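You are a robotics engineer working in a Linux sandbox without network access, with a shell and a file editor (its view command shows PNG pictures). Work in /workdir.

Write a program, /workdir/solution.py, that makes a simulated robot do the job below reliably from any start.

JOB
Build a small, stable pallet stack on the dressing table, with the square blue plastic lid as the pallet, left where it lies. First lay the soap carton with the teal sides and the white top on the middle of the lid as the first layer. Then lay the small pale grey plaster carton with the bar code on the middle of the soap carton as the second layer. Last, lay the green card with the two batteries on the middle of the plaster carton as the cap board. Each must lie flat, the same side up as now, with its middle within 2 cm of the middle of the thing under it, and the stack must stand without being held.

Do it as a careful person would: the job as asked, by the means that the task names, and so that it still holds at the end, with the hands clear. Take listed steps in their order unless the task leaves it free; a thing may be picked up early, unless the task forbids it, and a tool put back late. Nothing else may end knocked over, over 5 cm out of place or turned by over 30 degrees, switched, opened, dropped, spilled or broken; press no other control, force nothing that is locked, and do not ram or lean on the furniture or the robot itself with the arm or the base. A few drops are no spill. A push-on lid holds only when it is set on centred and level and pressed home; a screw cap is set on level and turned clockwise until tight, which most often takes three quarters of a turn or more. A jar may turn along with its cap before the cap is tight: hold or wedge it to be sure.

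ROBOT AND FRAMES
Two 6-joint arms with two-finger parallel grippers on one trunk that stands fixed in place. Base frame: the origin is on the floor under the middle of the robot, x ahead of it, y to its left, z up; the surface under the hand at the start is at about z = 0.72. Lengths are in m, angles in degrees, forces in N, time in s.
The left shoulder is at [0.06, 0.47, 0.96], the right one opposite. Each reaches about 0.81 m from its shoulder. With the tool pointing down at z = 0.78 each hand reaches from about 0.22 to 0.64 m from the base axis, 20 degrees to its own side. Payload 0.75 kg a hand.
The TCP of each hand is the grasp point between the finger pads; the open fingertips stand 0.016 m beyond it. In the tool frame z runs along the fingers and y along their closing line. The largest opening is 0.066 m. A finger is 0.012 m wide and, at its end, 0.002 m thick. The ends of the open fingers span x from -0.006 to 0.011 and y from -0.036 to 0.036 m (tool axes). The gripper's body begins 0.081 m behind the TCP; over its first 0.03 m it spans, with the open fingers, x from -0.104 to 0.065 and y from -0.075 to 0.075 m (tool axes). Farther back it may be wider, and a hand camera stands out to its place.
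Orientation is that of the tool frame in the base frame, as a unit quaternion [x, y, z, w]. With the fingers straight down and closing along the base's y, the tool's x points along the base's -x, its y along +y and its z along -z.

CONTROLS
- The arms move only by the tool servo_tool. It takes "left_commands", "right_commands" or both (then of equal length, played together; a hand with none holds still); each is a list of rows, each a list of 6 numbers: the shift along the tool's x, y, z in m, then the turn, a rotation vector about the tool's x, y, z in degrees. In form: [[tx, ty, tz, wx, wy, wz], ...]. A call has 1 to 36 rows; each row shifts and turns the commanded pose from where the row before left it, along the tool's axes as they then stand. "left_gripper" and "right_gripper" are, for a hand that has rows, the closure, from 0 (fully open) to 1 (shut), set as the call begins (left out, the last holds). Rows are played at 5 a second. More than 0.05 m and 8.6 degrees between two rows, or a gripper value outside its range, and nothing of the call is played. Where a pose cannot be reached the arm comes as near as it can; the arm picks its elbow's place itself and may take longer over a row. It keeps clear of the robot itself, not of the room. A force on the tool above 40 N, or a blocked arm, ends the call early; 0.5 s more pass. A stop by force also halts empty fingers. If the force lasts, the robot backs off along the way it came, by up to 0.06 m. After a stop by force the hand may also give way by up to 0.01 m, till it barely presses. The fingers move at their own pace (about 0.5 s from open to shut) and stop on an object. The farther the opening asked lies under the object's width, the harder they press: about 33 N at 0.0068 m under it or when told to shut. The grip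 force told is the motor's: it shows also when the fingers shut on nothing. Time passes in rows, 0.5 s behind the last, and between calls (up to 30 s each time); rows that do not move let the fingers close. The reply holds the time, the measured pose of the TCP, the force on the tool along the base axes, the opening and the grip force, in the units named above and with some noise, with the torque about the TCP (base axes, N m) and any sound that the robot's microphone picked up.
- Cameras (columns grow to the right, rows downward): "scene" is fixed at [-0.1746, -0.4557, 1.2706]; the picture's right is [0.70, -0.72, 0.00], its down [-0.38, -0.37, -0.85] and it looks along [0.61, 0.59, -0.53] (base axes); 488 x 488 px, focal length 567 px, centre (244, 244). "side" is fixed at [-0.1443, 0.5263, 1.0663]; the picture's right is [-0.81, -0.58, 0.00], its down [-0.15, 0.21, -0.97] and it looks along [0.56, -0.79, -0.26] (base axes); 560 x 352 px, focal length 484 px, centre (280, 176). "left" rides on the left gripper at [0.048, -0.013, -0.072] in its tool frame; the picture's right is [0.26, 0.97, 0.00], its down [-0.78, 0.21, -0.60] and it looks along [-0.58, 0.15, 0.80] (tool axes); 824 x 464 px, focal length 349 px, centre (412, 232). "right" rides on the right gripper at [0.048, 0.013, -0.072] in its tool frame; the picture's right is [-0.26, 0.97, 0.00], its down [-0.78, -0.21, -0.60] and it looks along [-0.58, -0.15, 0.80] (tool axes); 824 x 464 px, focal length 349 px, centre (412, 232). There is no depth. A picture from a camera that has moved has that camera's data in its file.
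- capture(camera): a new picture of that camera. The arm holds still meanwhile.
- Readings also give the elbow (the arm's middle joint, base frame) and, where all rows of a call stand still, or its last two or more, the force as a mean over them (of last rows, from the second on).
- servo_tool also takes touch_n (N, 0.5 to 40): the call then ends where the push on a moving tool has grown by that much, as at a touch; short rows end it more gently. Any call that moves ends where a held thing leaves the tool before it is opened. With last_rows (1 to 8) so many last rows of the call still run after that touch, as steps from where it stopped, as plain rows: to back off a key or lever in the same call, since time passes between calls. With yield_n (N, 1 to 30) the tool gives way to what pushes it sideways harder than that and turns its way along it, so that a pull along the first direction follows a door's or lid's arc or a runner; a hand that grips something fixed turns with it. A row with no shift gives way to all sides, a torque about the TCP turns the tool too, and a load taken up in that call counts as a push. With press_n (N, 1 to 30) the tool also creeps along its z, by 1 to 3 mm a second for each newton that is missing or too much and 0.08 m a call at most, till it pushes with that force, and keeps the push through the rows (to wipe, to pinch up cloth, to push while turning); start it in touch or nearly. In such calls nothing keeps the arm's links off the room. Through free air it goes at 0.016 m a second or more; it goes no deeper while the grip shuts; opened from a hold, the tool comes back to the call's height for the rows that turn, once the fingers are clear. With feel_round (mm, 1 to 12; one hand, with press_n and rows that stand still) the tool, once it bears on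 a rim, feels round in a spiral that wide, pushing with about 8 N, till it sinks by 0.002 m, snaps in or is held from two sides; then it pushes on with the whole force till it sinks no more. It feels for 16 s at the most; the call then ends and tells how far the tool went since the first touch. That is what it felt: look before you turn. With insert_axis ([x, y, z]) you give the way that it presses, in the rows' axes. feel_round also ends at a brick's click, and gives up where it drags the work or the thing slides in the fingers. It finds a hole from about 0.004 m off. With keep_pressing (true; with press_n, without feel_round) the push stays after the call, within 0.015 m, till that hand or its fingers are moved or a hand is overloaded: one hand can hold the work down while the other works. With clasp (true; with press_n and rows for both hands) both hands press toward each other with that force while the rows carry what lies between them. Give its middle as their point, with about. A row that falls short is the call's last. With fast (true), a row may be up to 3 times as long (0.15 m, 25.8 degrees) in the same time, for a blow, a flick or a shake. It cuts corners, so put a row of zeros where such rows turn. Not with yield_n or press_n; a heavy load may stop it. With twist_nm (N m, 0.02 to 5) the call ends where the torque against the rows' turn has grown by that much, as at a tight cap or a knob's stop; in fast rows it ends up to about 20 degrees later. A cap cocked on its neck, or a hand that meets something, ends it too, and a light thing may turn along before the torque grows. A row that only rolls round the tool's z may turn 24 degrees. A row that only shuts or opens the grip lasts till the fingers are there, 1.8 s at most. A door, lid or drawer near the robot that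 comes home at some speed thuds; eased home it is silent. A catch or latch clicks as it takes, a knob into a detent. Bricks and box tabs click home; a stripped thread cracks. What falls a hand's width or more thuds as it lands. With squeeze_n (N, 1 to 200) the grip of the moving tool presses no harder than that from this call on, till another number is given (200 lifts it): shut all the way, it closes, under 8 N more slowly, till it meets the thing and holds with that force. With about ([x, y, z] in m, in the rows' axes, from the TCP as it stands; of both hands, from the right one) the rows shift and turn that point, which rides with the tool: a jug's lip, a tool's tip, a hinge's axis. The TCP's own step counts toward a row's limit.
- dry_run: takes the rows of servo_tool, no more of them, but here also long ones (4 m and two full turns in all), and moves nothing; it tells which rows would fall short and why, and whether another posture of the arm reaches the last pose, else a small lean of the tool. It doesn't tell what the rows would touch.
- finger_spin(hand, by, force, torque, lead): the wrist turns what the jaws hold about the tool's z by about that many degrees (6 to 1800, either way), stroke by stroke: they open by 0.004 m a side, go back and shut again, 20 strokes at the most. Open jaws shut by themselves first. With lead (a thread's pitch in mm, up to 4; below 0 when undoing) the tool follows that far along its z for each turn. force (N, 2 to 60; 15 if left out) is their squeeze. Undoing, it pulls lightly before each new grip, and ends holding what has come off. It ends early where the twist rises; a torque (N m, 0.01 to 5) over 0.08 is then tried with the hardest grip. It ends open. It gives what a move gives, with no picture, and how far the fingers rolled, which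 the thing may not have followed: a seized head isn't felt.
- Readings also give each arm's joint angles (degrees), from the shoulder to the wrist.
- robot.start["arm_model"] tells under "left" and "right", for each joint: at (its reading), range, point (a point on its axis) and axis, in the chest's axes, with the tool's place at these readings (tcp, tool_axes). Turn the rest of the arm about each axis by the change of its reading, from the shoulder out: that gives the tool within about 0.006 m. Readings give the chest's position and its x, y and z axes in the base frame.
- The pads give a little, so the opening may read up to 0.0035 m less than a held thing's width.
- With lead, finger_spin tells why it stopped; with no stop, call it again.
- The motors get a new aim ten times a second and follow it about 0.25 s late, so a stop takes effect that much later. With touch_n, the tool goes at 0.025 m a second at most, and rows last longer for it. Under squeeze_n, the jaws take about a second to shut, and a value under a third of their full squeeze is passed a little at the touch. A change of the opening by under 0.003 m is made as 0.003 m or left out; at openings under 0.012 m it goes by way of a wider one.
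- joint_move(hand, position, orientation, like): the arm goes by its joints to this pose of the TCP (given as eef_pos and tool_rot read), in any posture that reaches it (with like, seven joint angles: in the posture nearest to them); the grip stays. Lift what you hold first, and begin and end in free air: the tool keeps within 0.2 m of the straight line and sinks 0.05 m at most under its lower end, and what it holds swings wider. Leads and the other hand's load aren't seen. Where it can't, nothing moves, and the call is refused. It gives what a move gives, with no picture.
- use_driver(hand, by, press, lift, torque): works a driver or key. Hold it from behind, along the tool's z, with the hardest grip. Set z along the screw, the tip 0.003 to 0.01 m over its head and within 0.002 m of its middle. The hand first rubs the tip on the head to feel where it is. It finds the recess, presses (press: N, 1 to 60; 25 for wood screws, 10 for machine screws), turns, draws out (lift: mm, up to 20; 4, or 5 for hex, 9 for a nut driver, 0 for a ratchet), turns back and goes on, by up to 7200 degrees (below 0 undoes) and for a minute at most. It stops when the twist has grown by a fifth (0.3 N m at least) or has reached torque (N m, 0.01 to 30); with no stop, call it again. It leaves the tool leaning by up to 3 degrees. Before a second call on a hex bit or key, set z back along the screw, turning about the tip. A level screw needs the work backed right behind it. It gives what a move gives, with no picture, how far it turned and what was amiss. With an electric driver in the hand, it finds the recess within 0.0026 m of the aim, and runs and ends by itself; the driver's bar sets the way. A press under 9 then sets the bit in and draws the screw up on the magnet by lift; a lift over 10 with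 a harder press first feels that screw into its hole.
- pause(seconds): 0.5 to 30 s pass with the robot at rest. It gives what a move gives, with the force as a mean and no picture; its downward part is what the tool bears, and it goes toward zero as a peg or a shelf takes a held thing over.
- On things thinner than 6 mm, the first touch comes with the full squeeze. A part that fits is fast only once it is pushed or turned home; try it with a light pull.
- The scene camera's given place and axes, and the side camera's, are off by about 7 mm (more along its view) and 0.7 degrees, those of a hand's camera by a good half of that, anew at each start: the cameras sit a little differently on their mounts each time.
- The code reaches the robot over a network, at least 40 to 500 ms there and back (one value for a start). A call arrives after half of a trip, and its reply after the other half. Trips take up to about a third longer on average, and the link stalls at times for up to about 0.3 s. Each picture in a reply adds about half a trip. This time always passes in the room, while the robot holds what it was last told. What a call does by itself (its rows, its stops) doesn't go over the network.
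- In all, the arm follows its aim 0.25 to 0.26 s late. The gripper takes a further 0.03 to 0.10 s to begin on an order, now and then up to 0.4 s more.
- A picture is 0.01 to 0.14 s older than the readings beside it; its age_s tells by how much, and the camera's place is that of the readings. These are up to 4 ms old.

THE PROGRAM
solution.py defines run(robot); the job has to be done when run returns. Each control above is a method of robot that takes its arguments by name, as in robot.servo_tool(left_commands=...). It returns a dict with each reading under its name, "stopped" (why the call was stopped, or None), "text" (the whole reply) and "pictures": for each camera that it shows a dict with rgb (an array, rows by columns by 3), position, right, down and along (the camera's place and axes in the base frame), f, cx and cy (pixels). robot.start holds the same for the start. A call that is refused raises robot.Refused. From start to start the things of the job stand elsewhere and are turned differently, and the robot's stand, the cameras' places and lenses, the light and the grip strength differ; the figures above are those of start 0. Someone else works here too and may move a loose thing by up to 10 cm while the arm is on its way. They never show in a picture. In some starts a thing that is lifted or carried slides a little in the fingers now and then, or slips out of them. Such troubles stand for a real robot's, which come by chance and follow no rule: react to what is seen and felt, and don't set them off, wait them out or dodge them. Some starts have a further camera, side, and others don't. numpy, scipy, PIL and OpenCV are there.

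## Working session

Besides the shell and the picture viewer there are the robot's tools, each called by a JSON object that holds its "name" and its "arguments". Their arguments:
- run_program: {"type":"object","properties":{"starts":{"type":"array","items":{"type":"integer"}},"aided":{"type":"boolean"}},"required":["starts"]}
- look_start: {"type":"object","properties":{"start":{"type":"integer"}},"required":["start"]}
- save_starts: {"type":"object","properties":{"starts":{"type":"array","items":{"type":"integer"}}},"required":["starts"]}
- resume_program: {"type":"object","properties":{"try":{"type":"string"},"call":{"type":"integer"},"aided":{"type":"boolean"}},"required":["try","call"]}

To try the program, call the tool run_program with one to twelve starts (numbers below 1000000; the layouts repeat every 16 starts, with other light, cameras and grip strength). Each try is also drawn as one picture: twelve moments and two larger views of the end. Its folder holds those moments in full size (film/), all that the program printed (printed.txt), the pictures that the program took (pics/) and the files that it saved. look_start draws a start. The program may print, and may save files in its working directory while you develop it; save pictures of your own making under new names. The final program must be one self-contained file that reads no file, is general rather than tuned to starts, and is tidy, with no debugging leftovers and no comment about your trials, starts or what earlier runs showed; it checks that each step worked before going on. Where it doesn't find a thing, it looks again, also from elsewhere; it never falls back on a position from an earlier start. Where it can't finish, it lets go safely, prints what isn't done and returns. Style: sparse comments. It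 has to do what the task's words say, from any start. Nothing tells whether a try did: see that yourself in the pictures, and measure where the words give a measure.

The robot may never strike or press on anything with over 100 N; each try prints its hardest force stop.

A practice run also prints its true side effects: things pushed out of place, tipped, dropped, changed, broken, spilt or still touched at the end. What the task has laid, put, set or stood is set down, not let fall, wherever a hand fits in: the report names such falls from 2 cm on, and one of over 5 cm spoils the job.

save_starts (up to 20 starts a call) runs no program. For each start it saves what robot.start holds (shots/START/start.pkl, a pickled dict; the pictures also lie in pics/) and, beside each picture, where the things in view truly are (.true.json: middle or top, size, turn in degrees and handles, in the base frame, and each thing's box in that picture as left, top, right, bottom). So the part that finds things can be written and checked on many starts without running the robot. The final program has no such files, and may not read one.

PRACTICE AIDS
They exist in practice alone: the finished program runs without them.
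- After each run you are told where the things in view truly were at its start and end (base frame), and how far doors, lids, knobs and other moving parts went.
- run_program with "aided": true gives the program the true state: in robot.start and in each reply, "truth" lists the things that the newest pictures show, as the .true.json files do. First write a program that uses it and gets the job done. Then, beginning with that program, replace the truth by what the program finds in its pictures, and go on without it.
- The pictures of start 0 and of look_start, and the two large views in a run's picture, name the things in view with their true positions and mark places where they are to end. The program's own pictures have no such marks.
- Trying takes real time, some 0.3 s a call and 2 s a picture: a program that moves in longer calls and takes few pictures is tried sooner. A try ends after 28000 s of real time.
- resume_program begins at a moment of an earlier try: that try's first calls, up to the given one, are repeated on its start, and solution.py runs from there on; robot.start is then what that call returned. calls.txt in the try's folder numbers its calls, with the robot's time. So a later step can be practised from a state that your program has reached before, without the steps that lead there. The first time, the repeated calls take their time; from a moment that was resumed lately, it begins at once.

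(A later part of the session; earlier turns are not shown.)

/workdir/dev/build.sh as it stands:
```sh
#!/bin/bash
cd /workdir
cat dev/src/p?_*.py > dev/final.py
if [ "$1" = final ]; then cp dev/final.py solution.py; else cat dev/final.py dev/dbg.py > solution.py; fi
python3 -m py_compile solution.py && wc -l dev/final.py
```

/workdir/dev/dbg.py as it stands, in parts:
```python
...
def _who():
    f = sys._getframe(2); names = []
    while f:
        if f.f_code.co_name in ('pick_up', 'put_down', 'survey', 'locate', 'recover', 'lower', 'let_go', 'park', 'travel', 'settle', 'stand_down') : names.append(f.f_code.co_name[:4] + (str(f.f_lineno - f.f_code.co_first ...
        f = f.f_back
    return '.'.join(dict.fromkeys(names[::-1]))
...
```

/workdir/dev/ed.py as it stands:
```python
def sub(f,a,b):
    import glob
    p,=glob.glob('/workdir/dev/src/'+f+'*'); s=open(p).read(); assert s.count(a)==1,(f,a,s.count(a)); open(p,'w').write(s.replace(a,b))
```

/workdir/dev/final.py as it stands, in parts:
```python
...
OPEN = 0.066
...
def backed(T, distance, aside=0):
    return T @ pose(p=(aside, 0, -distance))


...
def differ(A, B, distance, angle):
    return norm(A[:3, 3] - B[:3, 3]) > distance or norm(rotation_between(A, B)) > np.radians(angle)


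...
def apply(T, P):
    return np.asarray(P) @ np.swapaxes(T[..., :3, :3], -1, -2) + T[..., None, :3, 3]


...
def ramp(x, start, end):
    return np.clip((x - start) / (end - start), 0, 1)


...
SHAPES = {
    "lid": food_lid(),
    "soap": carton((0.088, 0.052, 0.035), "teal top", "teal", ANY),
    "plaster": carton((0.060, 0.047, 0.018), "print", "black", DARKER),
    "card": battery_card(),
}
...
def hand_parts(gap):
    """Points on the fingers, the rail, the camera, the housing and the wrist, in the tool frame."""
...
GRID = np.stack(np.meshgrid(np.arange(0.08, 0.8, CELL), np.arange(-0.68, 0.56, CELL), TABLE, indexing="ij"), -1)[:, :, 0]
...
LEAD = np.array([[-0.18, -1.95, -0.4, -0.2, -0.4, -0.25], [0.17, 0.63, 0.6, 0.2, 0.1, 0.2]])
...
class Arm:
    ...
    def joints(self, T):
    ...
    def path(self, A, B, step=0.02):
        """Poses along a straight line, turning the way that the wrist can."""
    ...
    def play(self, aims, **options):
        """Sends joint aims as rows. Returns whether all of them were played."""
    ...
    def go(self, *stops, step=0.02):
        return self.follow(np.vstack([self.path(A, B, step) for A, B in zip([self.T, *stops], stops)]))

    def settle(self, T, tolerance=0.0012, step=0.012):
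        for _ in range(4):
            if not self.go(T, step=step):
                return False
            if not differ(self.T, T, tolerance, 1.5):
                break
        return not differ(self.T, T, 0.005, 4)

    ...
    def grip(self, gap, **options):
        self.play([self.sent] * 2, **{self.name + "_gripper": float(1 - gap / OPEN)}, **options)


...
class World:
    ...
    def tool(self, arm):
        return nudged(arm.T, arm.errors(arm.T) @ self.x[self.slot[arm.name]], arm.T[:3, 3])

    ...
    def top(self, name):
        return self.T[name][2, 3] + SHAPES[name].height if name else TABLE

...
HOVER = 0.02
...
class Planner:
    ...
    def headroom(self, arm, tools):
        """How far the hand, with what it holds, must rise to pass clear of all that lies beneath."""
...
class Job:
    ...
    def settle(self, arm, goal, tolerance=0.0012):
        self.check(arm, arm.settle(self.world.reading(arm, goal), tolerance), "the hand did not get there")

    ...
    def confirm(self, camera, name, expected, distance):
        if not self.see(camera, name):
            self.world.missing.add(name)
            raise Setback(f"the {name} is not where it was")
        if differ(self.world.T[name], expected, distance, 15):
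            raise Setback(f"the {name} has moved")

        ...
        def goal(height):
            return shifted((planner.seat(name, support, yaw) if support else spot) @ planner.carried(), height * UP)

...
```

```bash
cd /workdir; python3 - <<'E'
import sys; sys.path.insert(0,'dev')
from ed import sub
sub('p3','''        near = np.array([ramp(reach, -0.05, -0.018), ramp(reach, -0.36, -0.41), ramp(shoulder, 68, 78),
''','''        body = norm(np.maximum(apply(T, np.vstack(hand_parts(OPEN)))[..., ::2] - BODY_EDGE, 0), axis=-1).min(-1)
        near = np.array([ramp(reach, -0.05, -0.018), ramp(reach, -0.36, -0.41), ramp(shoulder, 68, 78), ramp(body, 0.07, 0.046),
''')
sub('p3','''SMALLEST_STEP = np.array([0.06, 0.06, 0.1, 0.15, 0.15, 0.3])
''','''SMALLEST_STEP = np.array([0.06, 0.06, 0.1, 0.15, 0.15, 0.3])
# The robot's own frame fills the space behind and below this (x, z).
BODY_EDGE = (0.14, 0.8)
''')
sub('p3','''            if reply["stopped"]:
                self.sent = self.aimed = self.joints(self.T)
                return False
''','''            if reply["stopped"] or "out of reach" in reply["text"]:
                self.aimed = self.joints(self.T)
                self.sent = self.aimed + (0 if reply["stopped"] else self.lead.mean(0))
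                return False
''')
sub('p3','''            lead = self.sent - self.joints(self.T)
            self.lead = np.where(way == [[0], [1]], np.clip(lead, LEAD - 1.2, LEAD + 1.2), self.lead)
''','''            needed = np.clip(self.sent - self.joints(self.T), LEAD - 1.6, LEAD + 1.6)
            self.lead += 0.6 * (way == [[0], [1]]) * (needed - self.lead)
''')
sub('p3','''    def settle(self, T, tolerance=0.0012, step=0.012):
        for _ in range(4):
            if not self.go(T, step=step):
                return False
            if not differ(self.T, T, tolerance, 1.5):
                break
        return not differ(self.T, T, 0.005, 4)
''','''    def settle(self, T, tolerance):
        """Corrects until the tool is at T, but does not push on against something in its way."""
        for _ in range(4):
            descending = self.T[2, 3] > T[2, 3] + 0.01
            if not self.go(T, step=0.012) or descending and self.T[2, 3] > T[2, 3] + 0.009:
                return False
            if not differ(self.T, T, tolerance, 1.5):
                break
        return not differ(self.T, T, 0.009, 4)
''')
sub('p6','''    def settle(self, arm, goal, tolerance=0.0012):''','''    def settle(self, arm, goal, tolerance):''')
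sub('p6','''        self.settle(arm, backed(world.T[name] @ grasp, SHAPES[name].height - grip.tip + 0.018), 0.002)
        self.confirm(arm.name, name, world.T[name], 0.01)
        for _ in range(3):
            self.settle(arm, world.T[name] @ grasp)
            self.confirm(arm.name, name, world.T[name], 0.008)
            if not differ(world.tool(arm), world.T[name] @ grasp, 0.003, 5):
                break
        arm.grip(0, squeeze_n=grip.squeeze)
        width = grip.width if abs(grasp[1, 1]) > 0.7 else SHAPES[name].size[0]
''','''        width = grip.width if abs(grasp[1, 1]) > 0.7 else SHAPES[name].size[0]
        self.close_in(arm, name, backed(grasp, SHAPES[name].height - grip.tip + 0.014), (0.005, (grip.opening - width) / 4, 0.005))
        self.close_in(arm, name, grasp, (0.004, 0.0035, 0.003))
        arm.grip(0, squeeze_n=grip.squeeze)
''')
sub('p6','''    def pick_up(self, name, support):''','''    def close_in(self, arm, name, aim, play):
        """Brings the tool to a pose in a thing's frame, looking again until it is there within some play."""
        world = self.world
        for _ in range(4):
            self.settle(arm, world.T[name] @ aim, 0.003)
            self.confirm(arm.name, name, world.T[name], 0.01)
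            if (abs(inv(world.T[name] @ aim) @ world.tool(arm))[:3, 3] < play).all():
                return

    def pick_up(self, name, support):''')
sub('p6','''        self.settle(arm, goal(HOVER), 0.003)
''','''        self.settle(arm, goal(HOVER), 0.005)
''')
sub('p6','''goal(0.008), 0.0015)''','''goal(0.008), 0.003)''')
sub('p4','''    def room_at(self, points):''','''    def brink(self, points):
        """Grows towards the table's front edge, as far as the things have shown where that is."""
        return ramp(points[..., 0] - GRID[self.ground][:, 0].min(), 0.11, 0.02)

    def room_at(self, points):''')
sub('p5','''        cramped = 3 * ramp(world.room_at(points), radius + 0.015, 0)
''','''        cramped = 3 * ramp(world.room_at(points), radius + 0.015, 0) + world.brink(points)
''')
sub('p5','''        cost = self.cost(arm, tools, world.held, world.top(support)) + 6 * detour + 10 * np.maximum(self.headroom(arm, tools), 0) - 5 * seen
''','''        risk = 10 * np.maximum(self.headroom(arm, tools), 0) + 2 * world.brink(tools[:, :3, 3])
        cost = self.cost(arm, tools, world.held, world.top(support)) + 6 * detour + risk - 5 * seen
''')
sub('p5','''        return tools[cost.argmin()] if''','''        return tools[cost.argmin()] if''')
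E
sed -i "s/'pick_up', 'put_down', 'survey'/'pick_up', 'put_down', 'close_in', 'survey'/" dev/dbg.py; dev/build.sh
```

```text
1275 dev/final.py
```

{"name": "run_program", "arguments": {"starts": [5,9,10,11,12,13,14,15], "aided": true}}

```text
start 5: the program ran to its end; ended at 268 s after 119 calls; force stops 0; side effects: none; picture: runs/009_start5/film.png
truly, at the start (base frame, m): soap box middle [0.302, 0.117, 0.737], turned -90.0 degrees; food box lid middle [0.333, -0.126, 0.724], turned -145.0 degrees; plaster box middle [0.441, 0.047, 0.729], turned 95.0 degrees; battery pack middle [0.381, -0.271, 0.728], turned 0.0 degrees; toner cap middle [0.588, -0.216, 0.844], turned -40.0 degrees; coral lip tint cap middle [0.6, -0.137, 0.804], turned -78.0 degrees; toner bottle middle [0.588, -0.216, 0.79], turned -40.0 degrees; sun cream tube middle [0.612, -0.181, 0.779], turned 105.0 degrees; coral lip tint middle [0.6, -0.137, 0.758], turned -78.0 degrees; powder brush middle [0.573, 0.033, 0.732], turned -32.0 degrees; serum cap middle [0.657, -0.143, 0.81], turned -160.0 degrees; violet perfume cap middle [0.64, -0.213, 0.788], turned -40.0 degrees; eye cream jar lid middle [0.606, -0.263, 0.762], turned -90.0 degrees; sun cream tube cap middle [0.612, -0.181, 0.733], turned 105.0 degrees; baby oil cap middle [0.674, -0.267, 0.837], turned -82.0 degrees; eye cream jar middle [0.606, -0.263, 0.745], turned -90.0 degrees
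truly, at the end (base frame, m): soap box middle [0.336, -0.127, 0.746], turned -99.0 degrees; food box lid middle [0.334, -0.127, 0.724], turned -145.0 degrees; plaster box middle [0.338, -0.129, 0.773], turned 96.0 degrees; battery pack middle [0.341, -0.137, 0.79], turned 95.0 degrees; toner cap middle [0.588, -0.216, 0.844], turned -40.0 degrees; toner bottle middle [0.588, -0.216, 0.79], turned -40.0 degrees; television power button middle [0.531, -0.58, 0.759], slid to -0.0 (shut 0.0, open 0.002); lip tint middle [0.333, -0.679, 0.757], turned -65.0 degrees; eye cream jar lid middle [0.606, -0.263, 0.762], turned -90.0 degrees; powder compact lid middle [0.614, -0.337, 0.739], turned to -0.0 degrees (shut 0.0, open 110.0); cotton pad box middle [0.493, -0.649, 0.775], turned -90.0 degrees; eye cream jar middle [0.606, -0.263, 0.745], turned -90.0 degrees; powder compact middle [0.614, -0.337, 0.729], turned -90.0 degrees; cloudy pouch middle [0.6, -0.475, 0.726]; baby oil cap middle [0.674, -0.267, 0.837], turned -82.0 degrees; sun cream tube middle [0.612, -0.181, 0.779], turned 105.0 degrees
truly, parts that move: powder compact lid turns from 0 (shut) to 110 (open) degrees: -0 at the start, -0 to -0 on the way, -0 at the end; top chest drawer slides from 0 (shut) to 328 (open) mm: 0 at the start, 0 to 0 on the way, 0 at the end; television power button slides from 0 (shut) to 2 (open) mm: -0 at the start, -0 to -0 on the way, -0 at the end
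Done: the soap, the plaster and the card are stacked on the lid.
calls 119 real 251s

start 9: the program ran to its end; ended at 274 s after 139 calls; force stops 0; side effects: none; picture: runs/009_start9/film.png
truly, at the start (base frame, m): soap box middle [0.385, 0.179, 0.737], turned -90.0 degrees; food box lid middle [0.414, -0.099, 0.724], turned 30.0 degrees; plaster box middle [0.488, 0.068, 0.729], turned 140.0 degrees; battery pack middle [0.408, -0.252, 0.728], turned 0.0 degrees; toner cap middle [0.638, -0.116, 0.844], turned -40.0 degrees; toner bottle middle [0.638, -0.116, 0.79], turned -40.0 degrees; eye cream jar lid middle [0.656, -0.163, 0.762], turned -90.0 degrees; coral lip tint cap middle [0.65, -0.037, 0.804], turned -78.0 degrees; sun cream tube middle [0.662, -0.081, 0.779], turned 105.0 degrees; eye cream jar middle [0.656, -0.163, 0.745], turned -90.0 degrees; violet perfume cap middle [0.69, -0.113, 0.788], turned -40.0 degrees; powder compact lid middle [0.664, -0.237, 0.739], turned to -0.0 degrees (shut 0.0, open 110.0); coral lip tint middle [0.65, -0.037, 0.758], turned -78.0 degrees; baby oil cap middle [0.724, -0.167, 0.837], turned -82.0 degrees; powder compact middle [0.664, -0.237, 0.729], turned -90.0 degrees; sun cream tube cap middle [0.662, -0.081, 0.733], turned 105.0 degrees
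truly, at the end (base frame, m): soap box middle [0.413, -0.091, 0.746], turned -106.0 degrees; food box lid middle [0.415, -0.098, 0.724], turned 30.0 degrees; plaster box middle [0.413, -0.093, 0.773], turned 89.0 degrees; battery pack middle [0.413, -0.1, 0.79], turned 90.0 degrees; lip tint cap middle [0.383, -0.579, 0.803], turned -65.0 degrees; cotton pad box middle [0.542, -0.549, 0.775], turned -90.0 degrees; face wash tube middle [0.362, -0.67, 0.782], turned 140.0 degrees; plastic basket middle [0.41, -0.667, 0.774], turned -103.0 degrees; day cream tube middle [0.356, -0.703, 0.78], turned 161.0 degrees; face mask box middle [0.431, -0.679, 0.74], turned -103.0 degrees; body scrub tube middle [0.388, -0.73, 0.782], turned -171.0 degrees; cloudy pouch middle [0.65, -0.375, 0.726]; toner cap middle [0.638, -0.116, 0.844], turned -40.0 degrees
truly, parts that move: powder compact lid turns from 0 (shut) to 110 (open) degrees: -0 at the start, -0 to -0 on the way, -0 at the end; top chest drawer slides from 0 (shut) to 328 (open) mm: 0 at the start, 0 to 0 on the way, 0 at the end; television power button slides from 0 (shut) to 2 (open) mm: -0 at the start, -0 to -0 on the way, -0 at the end
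Done: the soap, the plaster and the card are stacked on the lid.
calls 139 real 260s

start 10: the program ran to its end; ended at 227 s after 100 calls; force stops 0; side effects: none; picture: runs/009_start10/film.png
truly, at the start (base frame, m): soap box middle [0.393, 0.167, 0.737], turned -90.0 degrees; food box lid middle [0.378, -0.05, 0.724], turned 115.0 degrees; plaster box middle [0.547, 0.131, 0.729], turned -20.0 degrees; battery pack middle [0.494, -0.205, 0.728], turned 0.0 degrees; toner cap middle [0.638, -0.166, 0.844], turned -40.0 degrees; powder brush middle [0.623, 0.083, 0.732], turned -32.0 degrees; coral lip tint cap middle [0.65, -0.087, 0.804], turned -78.0 degrees; toner bottle middle [0.638, -0.166, 0.79], turned -40.0 degrees; sun cream tube middle [0.662, -0.131, 0.779], turned 105.0 degrees; coral lip tint middle [0.65, -0.087, 0.758], turned -78.0 degrees; eye cream jar lid middle [0.656, -0.213, 0.762], turned -90.0 degrees; violet perfume cap middle [0.69, -0.163, 0.788], turned -40.0 degrees; serum cap middle [0.707, -0.093, 0.81], turned -160.0 degrees; hair dryer middle [0.758, 0.343, 0.754], turned 90.0 degrees; hair brush middle [0.685, 0.08, 0.732], turned -86.0 degrees; eye cream jar middle [0.656, -0.213, 0.745], turned -90.0 degrees
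truly, at the end (base frame, m): soap box middle [0.38, -0.05, 0.746], turned 160.0 degrees; food box lid middle [0.378, -0.05, 0.724], turned 115.0 degrees; plaster box middle [0.381, -0.048, 0.773], turned -35.0 degrees; battery pack middle [0.376, -0.04, 0.79], turned -35.0 degrees; lip tint middle [0.383, -0.629, 0.757], turned -65.0 degrees; cotton pad box middle [0.542, -0.599, 0.775], turned -90.0 degrees; toner cap middle [0.638, -0.166, 0.844], turned -40.0 degrees; face wash tube middle [0.362, -0.72, 0.782], turned 140.0 degrees; plastic basket middle [0.41, -0.717, 0.774], turned -103.0 degrees; cloudy pouch middle [0.65, -0.425, 0.726]; toner bottle middle [0.638, -0.166, 0.79], turned -40.0 degrees; eye cream jar lid middle [0.656, -0.213, 0.762], turned -90.0 degrees; powder compact lid middle [0.664, -0.287, 0.739], turned to -0.0 degrees (shut 0.0, open 110.0); day cream tube middle [0.356, -0.753, 0.78], turned 161.0 degrees
truly, parts that move: powder compact lid turns from 0 (shut) to 110 (open) degrees: -0 at the start, -0 to -0 on the way, -0 at the end; hair dryer switch slides from 0 (shut) to 14 (open) mm: -0 at the start, -0 to -0 on the way, -0 at the end; channel down button slides from 0 (shut) to 2 (open) mm: -0 at the start, -0 to -0 on the way, -0 at the end; television power button slides from 0 (shut) to 2 (open) mm: -0 at the start, -0 to -0 on the way, -0 at the end; top chest drawer slides from 0 (shut) to 328 (open) mm: 0 at the start, 0 to 0 on the way, 0 at the end; hair mist bottle button slides from 0 (shut) to 5 (open) mm: -0 at the start, -0 to -0 on the way, -0 at the end
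Setback: the soap has moved.
Done: the soap, the plaster and the card are stacked on the lid.
calls 100 real 212s

start 11: the program ran to its end; ended at 258 s after 104 calls; force stops 0; side effects: none; picture: runs/009_start11/film.png
truly, at the start (base frame, m): soap box middle [0.392, 0.078, 0.737], turned -90.0 degrees; food box lid middle [0.367, -0.076, 0.724], turned 110.0 degrees; plaster box middle [0.472, 0.07, 0.729], turned -171.0 degrees; battery pack middle [0.423, -0.347, 0.728], turned 0.0 degrees; powder brush middle [0.573, 0.083, 0.732], turned -32.0 degrees; toner cap middle [0.588, -0.166, 0.844], turned -40.0 degrees; coral lip tint cap middle [0.6, -0.087, 0.804], turned -78.0 degrees; toner bottle middle [0.588, -0.166, 0.79], turned -40.0 degrees; hair brush middle [0.635, 0.08, 0.732], turned -86.0 degrees; top chest drawer middle [0.462, 0.139, 0.588], slid to 0.0 (shut 0.0, open 0.328); sun cream tube middle [0.612, -0.131, 0.779], turned 105.0 degrees; hair dryer middle [0.708, 0.343, 0.754], turned 90.0 degrees; eye cream jar lid middle [0.606, -0.213, 0.762], turned -90.0 degrees; coral lip tint middle [0.6, -0.087, 0.758], turned -78.0 degrees; violet perfume cap middle [0.64, -0.163, 0.788], turned -40.0 degrees; serum cap middle [0.657, -0.093, 0.81], turned -160.0 degrees
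truly, at the end (base frame, m): soap box middle [0.37, -0.079, 0.746], turned 155.0 degrees; food box lid middle [0.367, -0.077, 0.724], turned 110.0 degrees; plaster box middle [0.372, -0.081, 0.773], turned 140.0 degrees; battery pack middle [0.368, -0.078, 0.79], turned -41.0 degrees; lip tint cap middle [0.333, -0.629, 0.803], turned -65.0 degrees; television power button middle [0.531, -0.53, 0.759], slid to -0.0 (shut 0.0, open 0.002); cotton pad box middle [0.493, -0.599, 0.775], turned -90.0 degrees; toner cap middle [0.588, -0.166, 0.844], turned -40.0 degrees; cloudy pouch middle [0.6, -0.425, 0.726]; toner bottle middle [0.588, -0.166, 0.79], turned -40.0 degrees; eye cream jar lid middle [0.606, -0.213, 0.762], turned -90.0 degrees; powder compact lid middle [0.614, -0.287, 0.739], turned to -0.0 degrees (shut 0.0, open 110.0); powder compact middle [0.614, -0.287, 0.729], turned -90.0 degrees; face wash tube middle [0.312, -0.72, 0.782], turned 140.0 degrees; eye cream jar middle [0.606, -0.213, 0.745], turned -90.0 degrees; emery board middle [0.632, -0.339, 0.725], turned 0.0 degrees
truly, parts that move: top chest drawer slides from 0 (shut) to 328 (open) mm: 0 at the start, 0 to 0 on the way, 0 at the end; television power button slides from 0 (shut) to 2 (open) mm: -0 at the start, -0 to -0 on the way, -0 at the end; powder compact lid turns from 0 (shut) to 110 (open) degrees: -0 at the start, -0 to -0 on the way, -0 at the end; hair dryer switch slides from 0 (shut) to 14 (open) mm: -0 at the start, -0 to -0 on the way, -0 at the end
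Setback: the soap has moved.
Done: the soap, the plaster and the card are stacked on the lid.
calls 104 real 242s

start 12: the program ran to its end; ended at 177 s after 95 calls; force stops 0; side effects: none; picture: runs/009_start12/film.png
truly, at the start (base frame, m): soap box middle [0.39, 0.165, 0.737], turned -90.0 degrees; food box lid middle [0.351, 0.005, 0.724], turned -54.0 degrees; plaster box middle [0.479, 0.165, 0.729], turned -108.0 degrees; battery pack middle [0.438, -0.208, 0.728], turned 0.0 degrees; toner cap middle [0.588, -0.116, 0.844], turned -40.0 degrees; coral lip tint cap middle [0.6, -0.037, 0.804], turned -78.0 degrees; toner bottle middle [0.588, -0.116, 0.79], turned -40.0 degrees; powder brush middle [0.573, 0.133, 0.732], turned -32.0 degrees; sun cream tube middle [0.612, -0.081, 0.779], turned 105.0 degrees; coral lip tint middle [0.6, -0.037, 0.758], turned -78.0 degrees; eye cream jar lid middle [0.606, -0.163, 0.762], turned -90.0 degrees; violet perfume cap middle [0.64, -0.113, 0.788], turned -40.0 degrees; serum cap middle [0.657, -0.043, 0.81], turned -160.0 degrees; sun cream tube cap middle [0.612, -0.081, 0.733], turned 105.0 degrees; eye cream jar middle [0.606, -0.163, 0.745], turned -90.0 degrees; baby oil cap middle [0.674, -0.167, 0.837], turned -82.0 degrees
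truly, at the end (base frame, m): soap box middle [0.353, 0.013, 0.745], turned -99.0 degrees; food box lid middle [0.352, 0.004, 0.724], turned -54.0 degrees; plaster box middle [0.354, 0.016, 0.771], turned -99.0 degrees; battery pack middle [0.351, 0.009, 0.788], turned 81.0 degrees; lip tint cap middle [0.333, -0.579, 0.803], turned -65.0 degrees; cotton pad box middle [0.493, -0.549, 0.775], turned -90.0 degrees; face wash tube middle [0.312, -0.67, 0.782], turned 140.0 degrees; plastic basket middle [0.36, -0.667, 0.774], turned -103.0 degrees; cloudy pouch middle [0.6, -0.375, 0.726]; day cream tube middle [0.306, -0.703, 0.78], turned 161.0 degrees; toner cap middle [0.588, -0.116, 0.844], turned -40.0 degrees; face mask box middle [0.381, -0.679, 0.74], turned -103.0 degrees; powder compact lid middle [0.614, -0.237, 0.739], turned to -0.0 degrees (shut 0.0, open 110.0); powder compact middle [0.614, -0.237, 0.729], turned -90.0 degrees; face mist bottle cap middle [0.38, -0.749, 0.843], turned 30.0 degrees; eye cream jar lid middle [0.606, -0.163, 0.762], turned -90.0 degrees
truly, parts that move: powder compact lid turns from 0 (shut) to 110 (open) degrees: -0 at the start, -0 to -0 on the way, -0 at the end; hair mist bottle button slides from 0 (shut) to 5 (open) mm: -0 at the start, -0 to -0 on the way, -0 at the end
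Setback: the soap is not where it was.
Done: the soap, the plaster and the card are stacked on the lid.
calls 95 real 185s

start 13: the program ran to its end; ended at 228 s after 122 calls; force stops 0; side effects: none; picture: runs/009_start13/film.png
truly, at the start (base frame, m): soap box middle [0.321, 0.136, 0.737], turned -90.0 degrees; food box lid middle [0.369, -0.177, 0.724], turned 146.0 degrees; plaster box middle [0.444, -0.047, 0.729], turned -107.0 degrees; battery pack middle [0.33, -0.405, 0.728], turned 0.0 degrees; toner cap middle [0.538, -0.216, 0.844], turned -40.0 degrees; baby oil cap middle [0.624, -0.267, 0.837], turned -82.0 degrees; toner bottle middle [0.538, -0.216, 0.79], turned -40.0 degrees; eye cream jar lid middle [0.556, -0.263, 0.762], turned -90.0 degrees; violet perfume cap middle [0.59, -0.213, 0.788], turned -40.0 degrees; coral lip tint cap middle [0.55, -0.137, 0.804], turned -78.0 degrees; sun cream tube middle [0.562, -0.181, 0.779], turned 105.0 degrees; eye cream jar middle [0.556, -0.263, 0.745], turned -90.0 degrees; serum cap middle [0.607, -0.143, 0.81], turned -160.0 degrees; baby oil bottle middle [0.624, -0.267, 0.785], turned -82.0 degrees; powder compact lid middle [0.563, -0.337, 0.739], turned to -0.0 degrees (shut 0.0, open 110.0); violet perfume middle [0.59, -0.213, 0.759], turned -40.0 degrees
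truly, at the end (base frame, m): soap box middle [0.373, -0.18, 0.746], turned -79.0 degrees; food box lid middle [0.369, -0.177, 0.724], turned 146.0 degrees; plaster box middle [0.378, -0.178, 0.773], turned -79.0 degrees; battery pack middle [0.384, -0.186, 0.79], turned 101.0 degrees; toner cap middle [0.538, -0.216, 0.844], turned -40.0 degrees; toner bottle middle [0.538, -0.216, 0.79], turned -40.0 degrees; eye cream jar lid middle [0.556, -0.263, 0.762], turned -90.0 degrees; powder compact lid middle [0.563, -0.337, 0.739], turned to -0.0 degrees (shut 0.0, open 110.0); television power button middle [0.481, -0.58, 0.759], slid to -0.0 (shut 0.0, open 0.002); eye cream jar middle [0.556, -0.263, 0.745], turned -90.0 degrees; powder compact middle [0.564, -0.337, 0.729], turned -90.0 degrees; lip tint cap middle [0.283, -0.679, 0.803], turned -65.0 degrees; baby oil cap middle [0.624, -0.267, 0.837], turned -82.0 degrees; cloudy pouch middle [0.55, -0.475, 0.726]; violet perfume cap middle [0.59, -0.213, 0.788], turned -40.0 degrees; sun cream tube middle [0.562, -0.181, 0.779], turned 105.0 degrees
truly, parts that move: powder compact lid turns from 0 (shut) to 110 (open) degrees: -0 at the start, -0 to -0 on the way, -0 at the end; television power button slides from 0 (shut) to 2 (open) mm: -0 at the start, -0 to -0 on the way, -0 at the end; top chest drawer slides from 0 (shut) to 328 (open) mm: 0 at the start, 0 to 0 on the way, 0 at the end; middle chest drawer slides from 0 (shut) to 328 (open) mm: 0 at the start, 0 to 0 on the way, 0 at the end
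Setback: the card has moved.
Done: the soap, the plaster and the card are stacked on the lid.
calls 122 real 228s

start 14: the program ran to its end; ended at 183 s after 96 calls; force stops 0; side effects: none; picture: runs/009_start14/film.png
truly, at the start (base frame, m): soap box middle [0.427, 0.21, 0.737], turned -90.0 degrees; food box lid middle [0.41, -0.027, 0.724], turned -75.0 degrees; plaster box middle [0.438, 0.094, 0.729], turned -107.0 degrees; battery pack middle [0.375, -0.377, 0.728], turned 0.0 degrees; hair dryer middle [0.708, 0.343, 0.754], turned 90.0 degrees; toner cap middle [0.588, -0.166, 0.844], turned -40.0 degrees; powder brush middle [0.573, 0.083, 0.732], turned -32.0 degrees; hair dryer switch middle [0.726, 0.29, 0.769], slid to -0.0 (shut 0.0, open 0.014); coral lip tint cap middle [0.6, -0.087, 0.804], turned -78.0 degrees; toner bottle middle [0.588, -0.166, 0.79], turned -40.0 degrees; hair brush middle [0.635, 0.08, 0.732], turned -86.0 degrees; sun cream tube middle [0.612, -0.131, 0.779], turned 105.0 degrees; coral lip tint middle [0.6, -0.087, 0.758], turned -78.0 degrees; eye cream jar lid middle [0.606, -0.213, 0.762], turned -90.0 degrees; violet perfume cap middle [0.64, -0.163, 0.788], turned -40.0 degrees; serum cap middle [0.657, -0.093, 0.81], turned -160.0 degrees
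truly, at the end (base frame, m): soap box middle [0.413, -0.023, 0.746], turned -31.0 degrees; food box lid middle [0.411, -0.027, 0.724], turned -75.0 degrees; plaster box middle [0.415, -0.025, 0.773], turned -46.0 degrees; battery pack middle [0.413, -0.033, 0.79], turned 134.0 degrees; lip tint middle [0.333, -0.629, 0.757], turned -65.0 degrees; television power button middle [0.531, -0.53, 0.759], slid to -0.0 (shut 0.0, open 0.002); cotton pad box middle [0.493, -0.599, 0.775], turned -90.0 degrees; toner cap middle [0.588, -0.166, 0.844], turned -40.0 degrees; cloudy pouch middle [0.6, -0.425, 0.726]; toner bottle middle [0.588, -0.166, 0.79], turned -40.0 degrees; eye cream jar lid middle [0.606, -0.213, 0.762], turned -90.0 degrees; powder compact lid middle [0.614, -0.287, 0.739], turned to -0.0 degrees (shut 0.0, open 110.0); face wash tube middle [0.312, -0.72, 0.782], turned 140.0 degrees; powder compact middle [0.614, -0.287, 0.729], turned -90.0 degrees; eye cream jar middle [0.606, -0.213, 0.745], turned -90.0 degrees; emery board middle [0.632, -0.339, 0.725], turned 0.0 degrees
truly, parts that move: hair dryer switch slides from 0 (shut) to 14 (open) mm: -0 at the start, -0 to -0 on the way, -0 at the end; powder compact lid turns from 0 (shut) to 110 (open) degrees: -0 at the start, -0 to -0 on the way, -0 at the end; television power button slides from 0 (shut) to 2 (open) mm: -0 at the start, -0 to -0 on the way, -0 at the end
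Setback: the soap is not where it was.
Done: the soap, the plaster and the card are stacked on the lid.
calls 96 real 188s

start 15: the program ran to its end; ended at 180 s after 90 calls; force stops 0; side effects: none; picture: runs/009_start15/film.png
truly, at the start (base frame, m): soap box middle [0.322, 0.045, 0.737], turned -90.0 degrees; food box lid middle [0.343, -0.088, 0.724], turned 113.0 degrees; plaster box middle [0.44, 0.108, 0.729], turned -70.0 degrees; battery pack middle [0.383, -0.39, 0.728], turned 0.0 degrees; toner cap middle [0.588, -0.166, 0.844], turned -40.0 degrees; toner bottle middle [0.588, -0.166, 0.79], turned -40.0 degrees; eye cream jar lid middle [0.606, -0.213, 0.762], turned -90.0 degrees; coral lip tint cap middle [0.6, -0.087, 0.804], turned -78.0 degrees; eye cream jar middle [0.606, -0.213, 0.745], turned -90.0 degrees; sun cream tube middle [0.612, -0.131, 0.779], turned 105.0 degrees; baby oil cap middle [0.674, -0.217, 0.837], turned -82.0 degrees; violet perfume cap middle [0.64, -0.163, 0.788], turned -40.0 degrees; powder compact lid middle [0.614, -0.287, 0.739], turned to -0.0 degrees (shut 0.0, open 110.0); powder compact middle [0.614, -0.287, 0.729], turned -90.0 degrees; coral lip tint middle [0.6, -0.087, 0.758], turned -78.0 degrees; violet perfume middle [0.64, -0.163, 0.759], turned -40.0 degrees
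truly, at the end (base frame, m): soap box middle [0.345, -0.089, 0.746], turned -113.0 degrees; food box lid middle [0.344, -0.087, 0.724], turned 113.0 degrees; plaster box middle [0.344, -0.087, 0.773], turned -82.0 degrees; battery pack middle [0.344, -0.096, 0.79], turned 97.0 degrees; lip tint cap middle [0.333, -0.629, 0.803], turned -65.0 degrees; lip tint middle [0.333, -0.629, 0.757], turned -65.0 degrees; television power button middle [0.531, -0.53, 0.759], slid to -0.0 (shut 0.0, open 0.002); cotton pad box middle [0.493, -0.599, 0.775], turned -90.0 degrees; toner cap middle [0.588, -0.166, 0.844], turned -40.0 degrees; hair oil bottle middle [0.31, -0.679, 0.758], turned -50.0 degrees; cloudy pouch middle [0.6, -0.425, 0.726]; toner bottle middle [0.588, -0.166, 0.79], turned -40.0 degrees; eye cream jar lid middle [0.606, -0.213, 0.762], turned -90.0 degrees; powder compact lid middle [0.614, -0.287, 0.739], turned to -0.0 degrees (shut 0.0, open 110.0); powder compact middle [0.614, -0.287, 0.729], turned -90.0 degrees; face wash tube middle [0.312, -0.72, 0.782], turned 140.0 degrees
truly, parts that move: powder compact lid turns from 0 (shut) to 110 (open) degrees: -0 at the start, -0 to -0 on the way, -0 at the end; top chest drawer slides from 0 (shut) to 328 (open) mm: 0 at the start, 0 to 0 on the way, 0 at the end; hair dryer switch slides from 0 (shut) to 14 (open) mm: -0 at the start, -0 to -0 on the way, -0 at the end; television power button slides from 0 (shut) to 2 (open) mm: -0 at the start, -0 to -0 on the way, -0 at the end
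Done: the soap, the plaster and the card are stacked on the lid.
calls 90 real 177s
```

```bash
cd /workdir; for s in 12 9; do echo == $s; awk '/PLACE lid [0-9]/{p=1} /PICK plaster/{p=0} p' runs/009_start$s/notes.txt | cut -c1-175; done; echo; grep -B3 -A3 '!! Set' runs/009_start1[013]/notes.txt | cut -c16-190
```

```text
== 12
PLACE lid 45 
         21 mv put_12.trav        n8 err [ 1.5  1.8 -2.1] F18 gap 51.8
 22 put_13         le |+1.07/0.5 |H+0.90/0.7  -1 -2 -1 |+0.92/0.4   0 -1 -2 |-   1 -0 -2 hold [1.6 0.1 7.3] 0
         23 mv put_18.trav        n9 err [ 0.9  0.3 -3.4] F25 gap 51.8
         24 mv put_19.sett        n1 err [ 0.2 -0.3 -3.2] F13 gap 51.8
 25 put_21         le |- |H+0.93/0.7  -1 -2 -1 |-   0 -1 -2 |+0.93/0.7   1 -0 -2 hold [1.6 0.2 7.4] 1
 26 put_22         sc |+0.96/0.5 |H-   0 -3 -1 |+0.97/1.0   1 -1 -2 |+1.05/1.0   2 -1 -2 hold [1.6 0.2 7.4] 1
         27 mv put_25.sett        n1 err [ 0.7  0.5 -1. ] F7 gap 51.8
         28 mv put_26.lowe        n1 err [ 1.3  2.5 -1.8] F6 gap 51.8
         29 mv put_26.lowe        n1 err [ 1.   3.  -2.1] F9 gap 51.8
         30 mv put_26.lowe        n1 err [1.3 2.7 0.7] F11 gap 51.8
 31 put_27         le |- |H+0.93/0.7   1 -5 -1 |-   2 -2 -2 |+0.99/0.3   2 -2 -2 hold [1.6 0.2 7.3] -0
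         34 mv put_28.let_5       n6 err [ 0.3  0.9 -3.2] F9 gap 65.8
         35 mv put_30.trav        n6 err [-0.3 -0.1 -0.8] F28 gap 65.8
 36 put_31         le |+1.05/0.6 |+0.96/1.0   0 -1 -1 |-   1 -2 -2 |+0.88/1.0   2 -1 -2
== 9
PLACE lid 45 
         38 mv put_12.trav        n14 err [2.1 2.2 2.6] F7 gap 51.8
 39 put_13         ri |+0.94/0.2 |H+0.87/0.6   4 -3 -0 |+1.01/1.0   1 -0 -1 |-   0 -0 -1 hold [5.9 0.  8.5] -19
         40 mv put_18.trav        n7 err [-0.8 -1.5 -0.8] F18 gap 51.8
         41 mv put_19.sett        n1 err [-1.8 -1.  -1.2] F18 gap 51.8
 42 put_21         ri |- |H+0.88/0.6   2 -2 -1 |+1.03/0.8   1 -0 -1 |-   0 -0 -1 hold [ 5.9 -0.   8.5] -19
 43 put_22         sc |+0.92/0.6 |H-   2 -3 -1 |+0.99/1.0   1 -1 -1 |+1.10/1.0   1 -1 -1 hold [ 5.9 -0.   8.5] -19
         44 mv put_25.sett        n1 err [0.1 1.  1. ] F17 gap 51.8
         45 mv put_26.lowe        n1 err [-0.2  0.3  0.5] F17 gap 51.8
         46 mv put_26.lowe        n1 err [0.2 1.2 1. ] F18 gap 51.8
         47 mv put_26.lowe        n1 err [-0.1  2.   1.7] F16 gap 51.8
         48 mv put_26.lowe        n1 err [0.1 2.7 2.9] F15 gap 51.8
         49 mv put_26.lowe        n1 err [1.1 3.5 5.5] F20 gap 51.8
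 50 put_27         ri |- |H+0.88/0.6   3 -1 -0 |+1.01/0.9   2  0 -1 |-   2 -0 -1 hold [ 5.8 -0.   8.4] -19
         53 mv put_28.let_5       n6 err [1.1 2.2 3.7] F20 gap 65.8
         54 mv put_30.trav        n6 err [-0.2  1.7  1.7] F7 gap 65.8
 55 put_31         ri |+0.92/0.6 |+1.02/1.0   1  0 -1 |+0.99/1.0   1  0 -1 |-   2 -0 -1

0/notes.txt-          6 mv pick11.clos4.sett  n5 err [0.7 0.5 0.1] F12 gap 66.0
0/notes.txt-  7 pick11.clos5   le |+0.81/1.0 |x0.32/0.5  19 80 -0 |+1.01/0.6   1  0 -1 |+0.84/1.0   0 -1 -1
0/notes.txt-     find soap left True [371.  77. 720.]
0/notes.txt:!! Setback: the soap has moved.
0/notes.txt-          8 mv reco               n1 err [ 1.  -0.3  4.7] F15 gap 66.0
0/notes.txt-  9 reco           le |+1.12/0.7 |+1.03/0.9  -1 -0 -0 |+1.04/0.7   1  0 -1 |+0.85/1.0   0 -0 -1
0/notes.txt-PICK soap -> lid right [  0. -20.   0.] cost 0.5 0.4s

1/notes.txt-          6 mv pick11.clos4.sett  n5 err [ 0.2 -0.8 -2.5] F29 gap 65.9
1/notes.txt-  7 pick11.clos5   ri |- |x0.26/1.0 -11-84 -0 |+1.02/0.8  -0 -0 -1 |-   0  1 -1
1/notes.txt-     find soap right True [402. 164. 720.]
1/notes.txt:!! Setback: the soap has moved.
1/notes.txt-          8 mv reco               n2 err [0.2 2.2 0.1] F28 gap 65.9
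1/notes.txt-  9 reco           ri |- |+0.93/1.0  -2  0 -0 |+1.03/1.0  -0 -0 -1 |-   0  1 -1
1/notes.txt-PICK soap -> lid left [  0. -20.   0.] cost 0.7 0.4s

3/notes.txt-         89 mv pick11.clos4.sett  n1 err [1.5 1.1 0.6] F7 gap 48.0
3/notes.txt- 90 pick11.clos5   ri |- |-  -0  0 -1 |-  -0  2 -2 |x0.14/0.4 -76-37 -1
3/notes.txt-     find card right True [ 406. -363.  720.]
3/notes.txt:!! Setback: the card has moved.
3/notes.txt-         92 mv reco               n5 err [1.2 2.  0.3] F12 gap 62.0
3/notes.txt- 93 reco           ri |- |-  -0  0 -1 |-  -0  2 -2 |+1.31/0.7   0  2 -1
3/notes.txt-PICK card -> plaster right [0. 0. 0.] cost 2.6 0.5s
```

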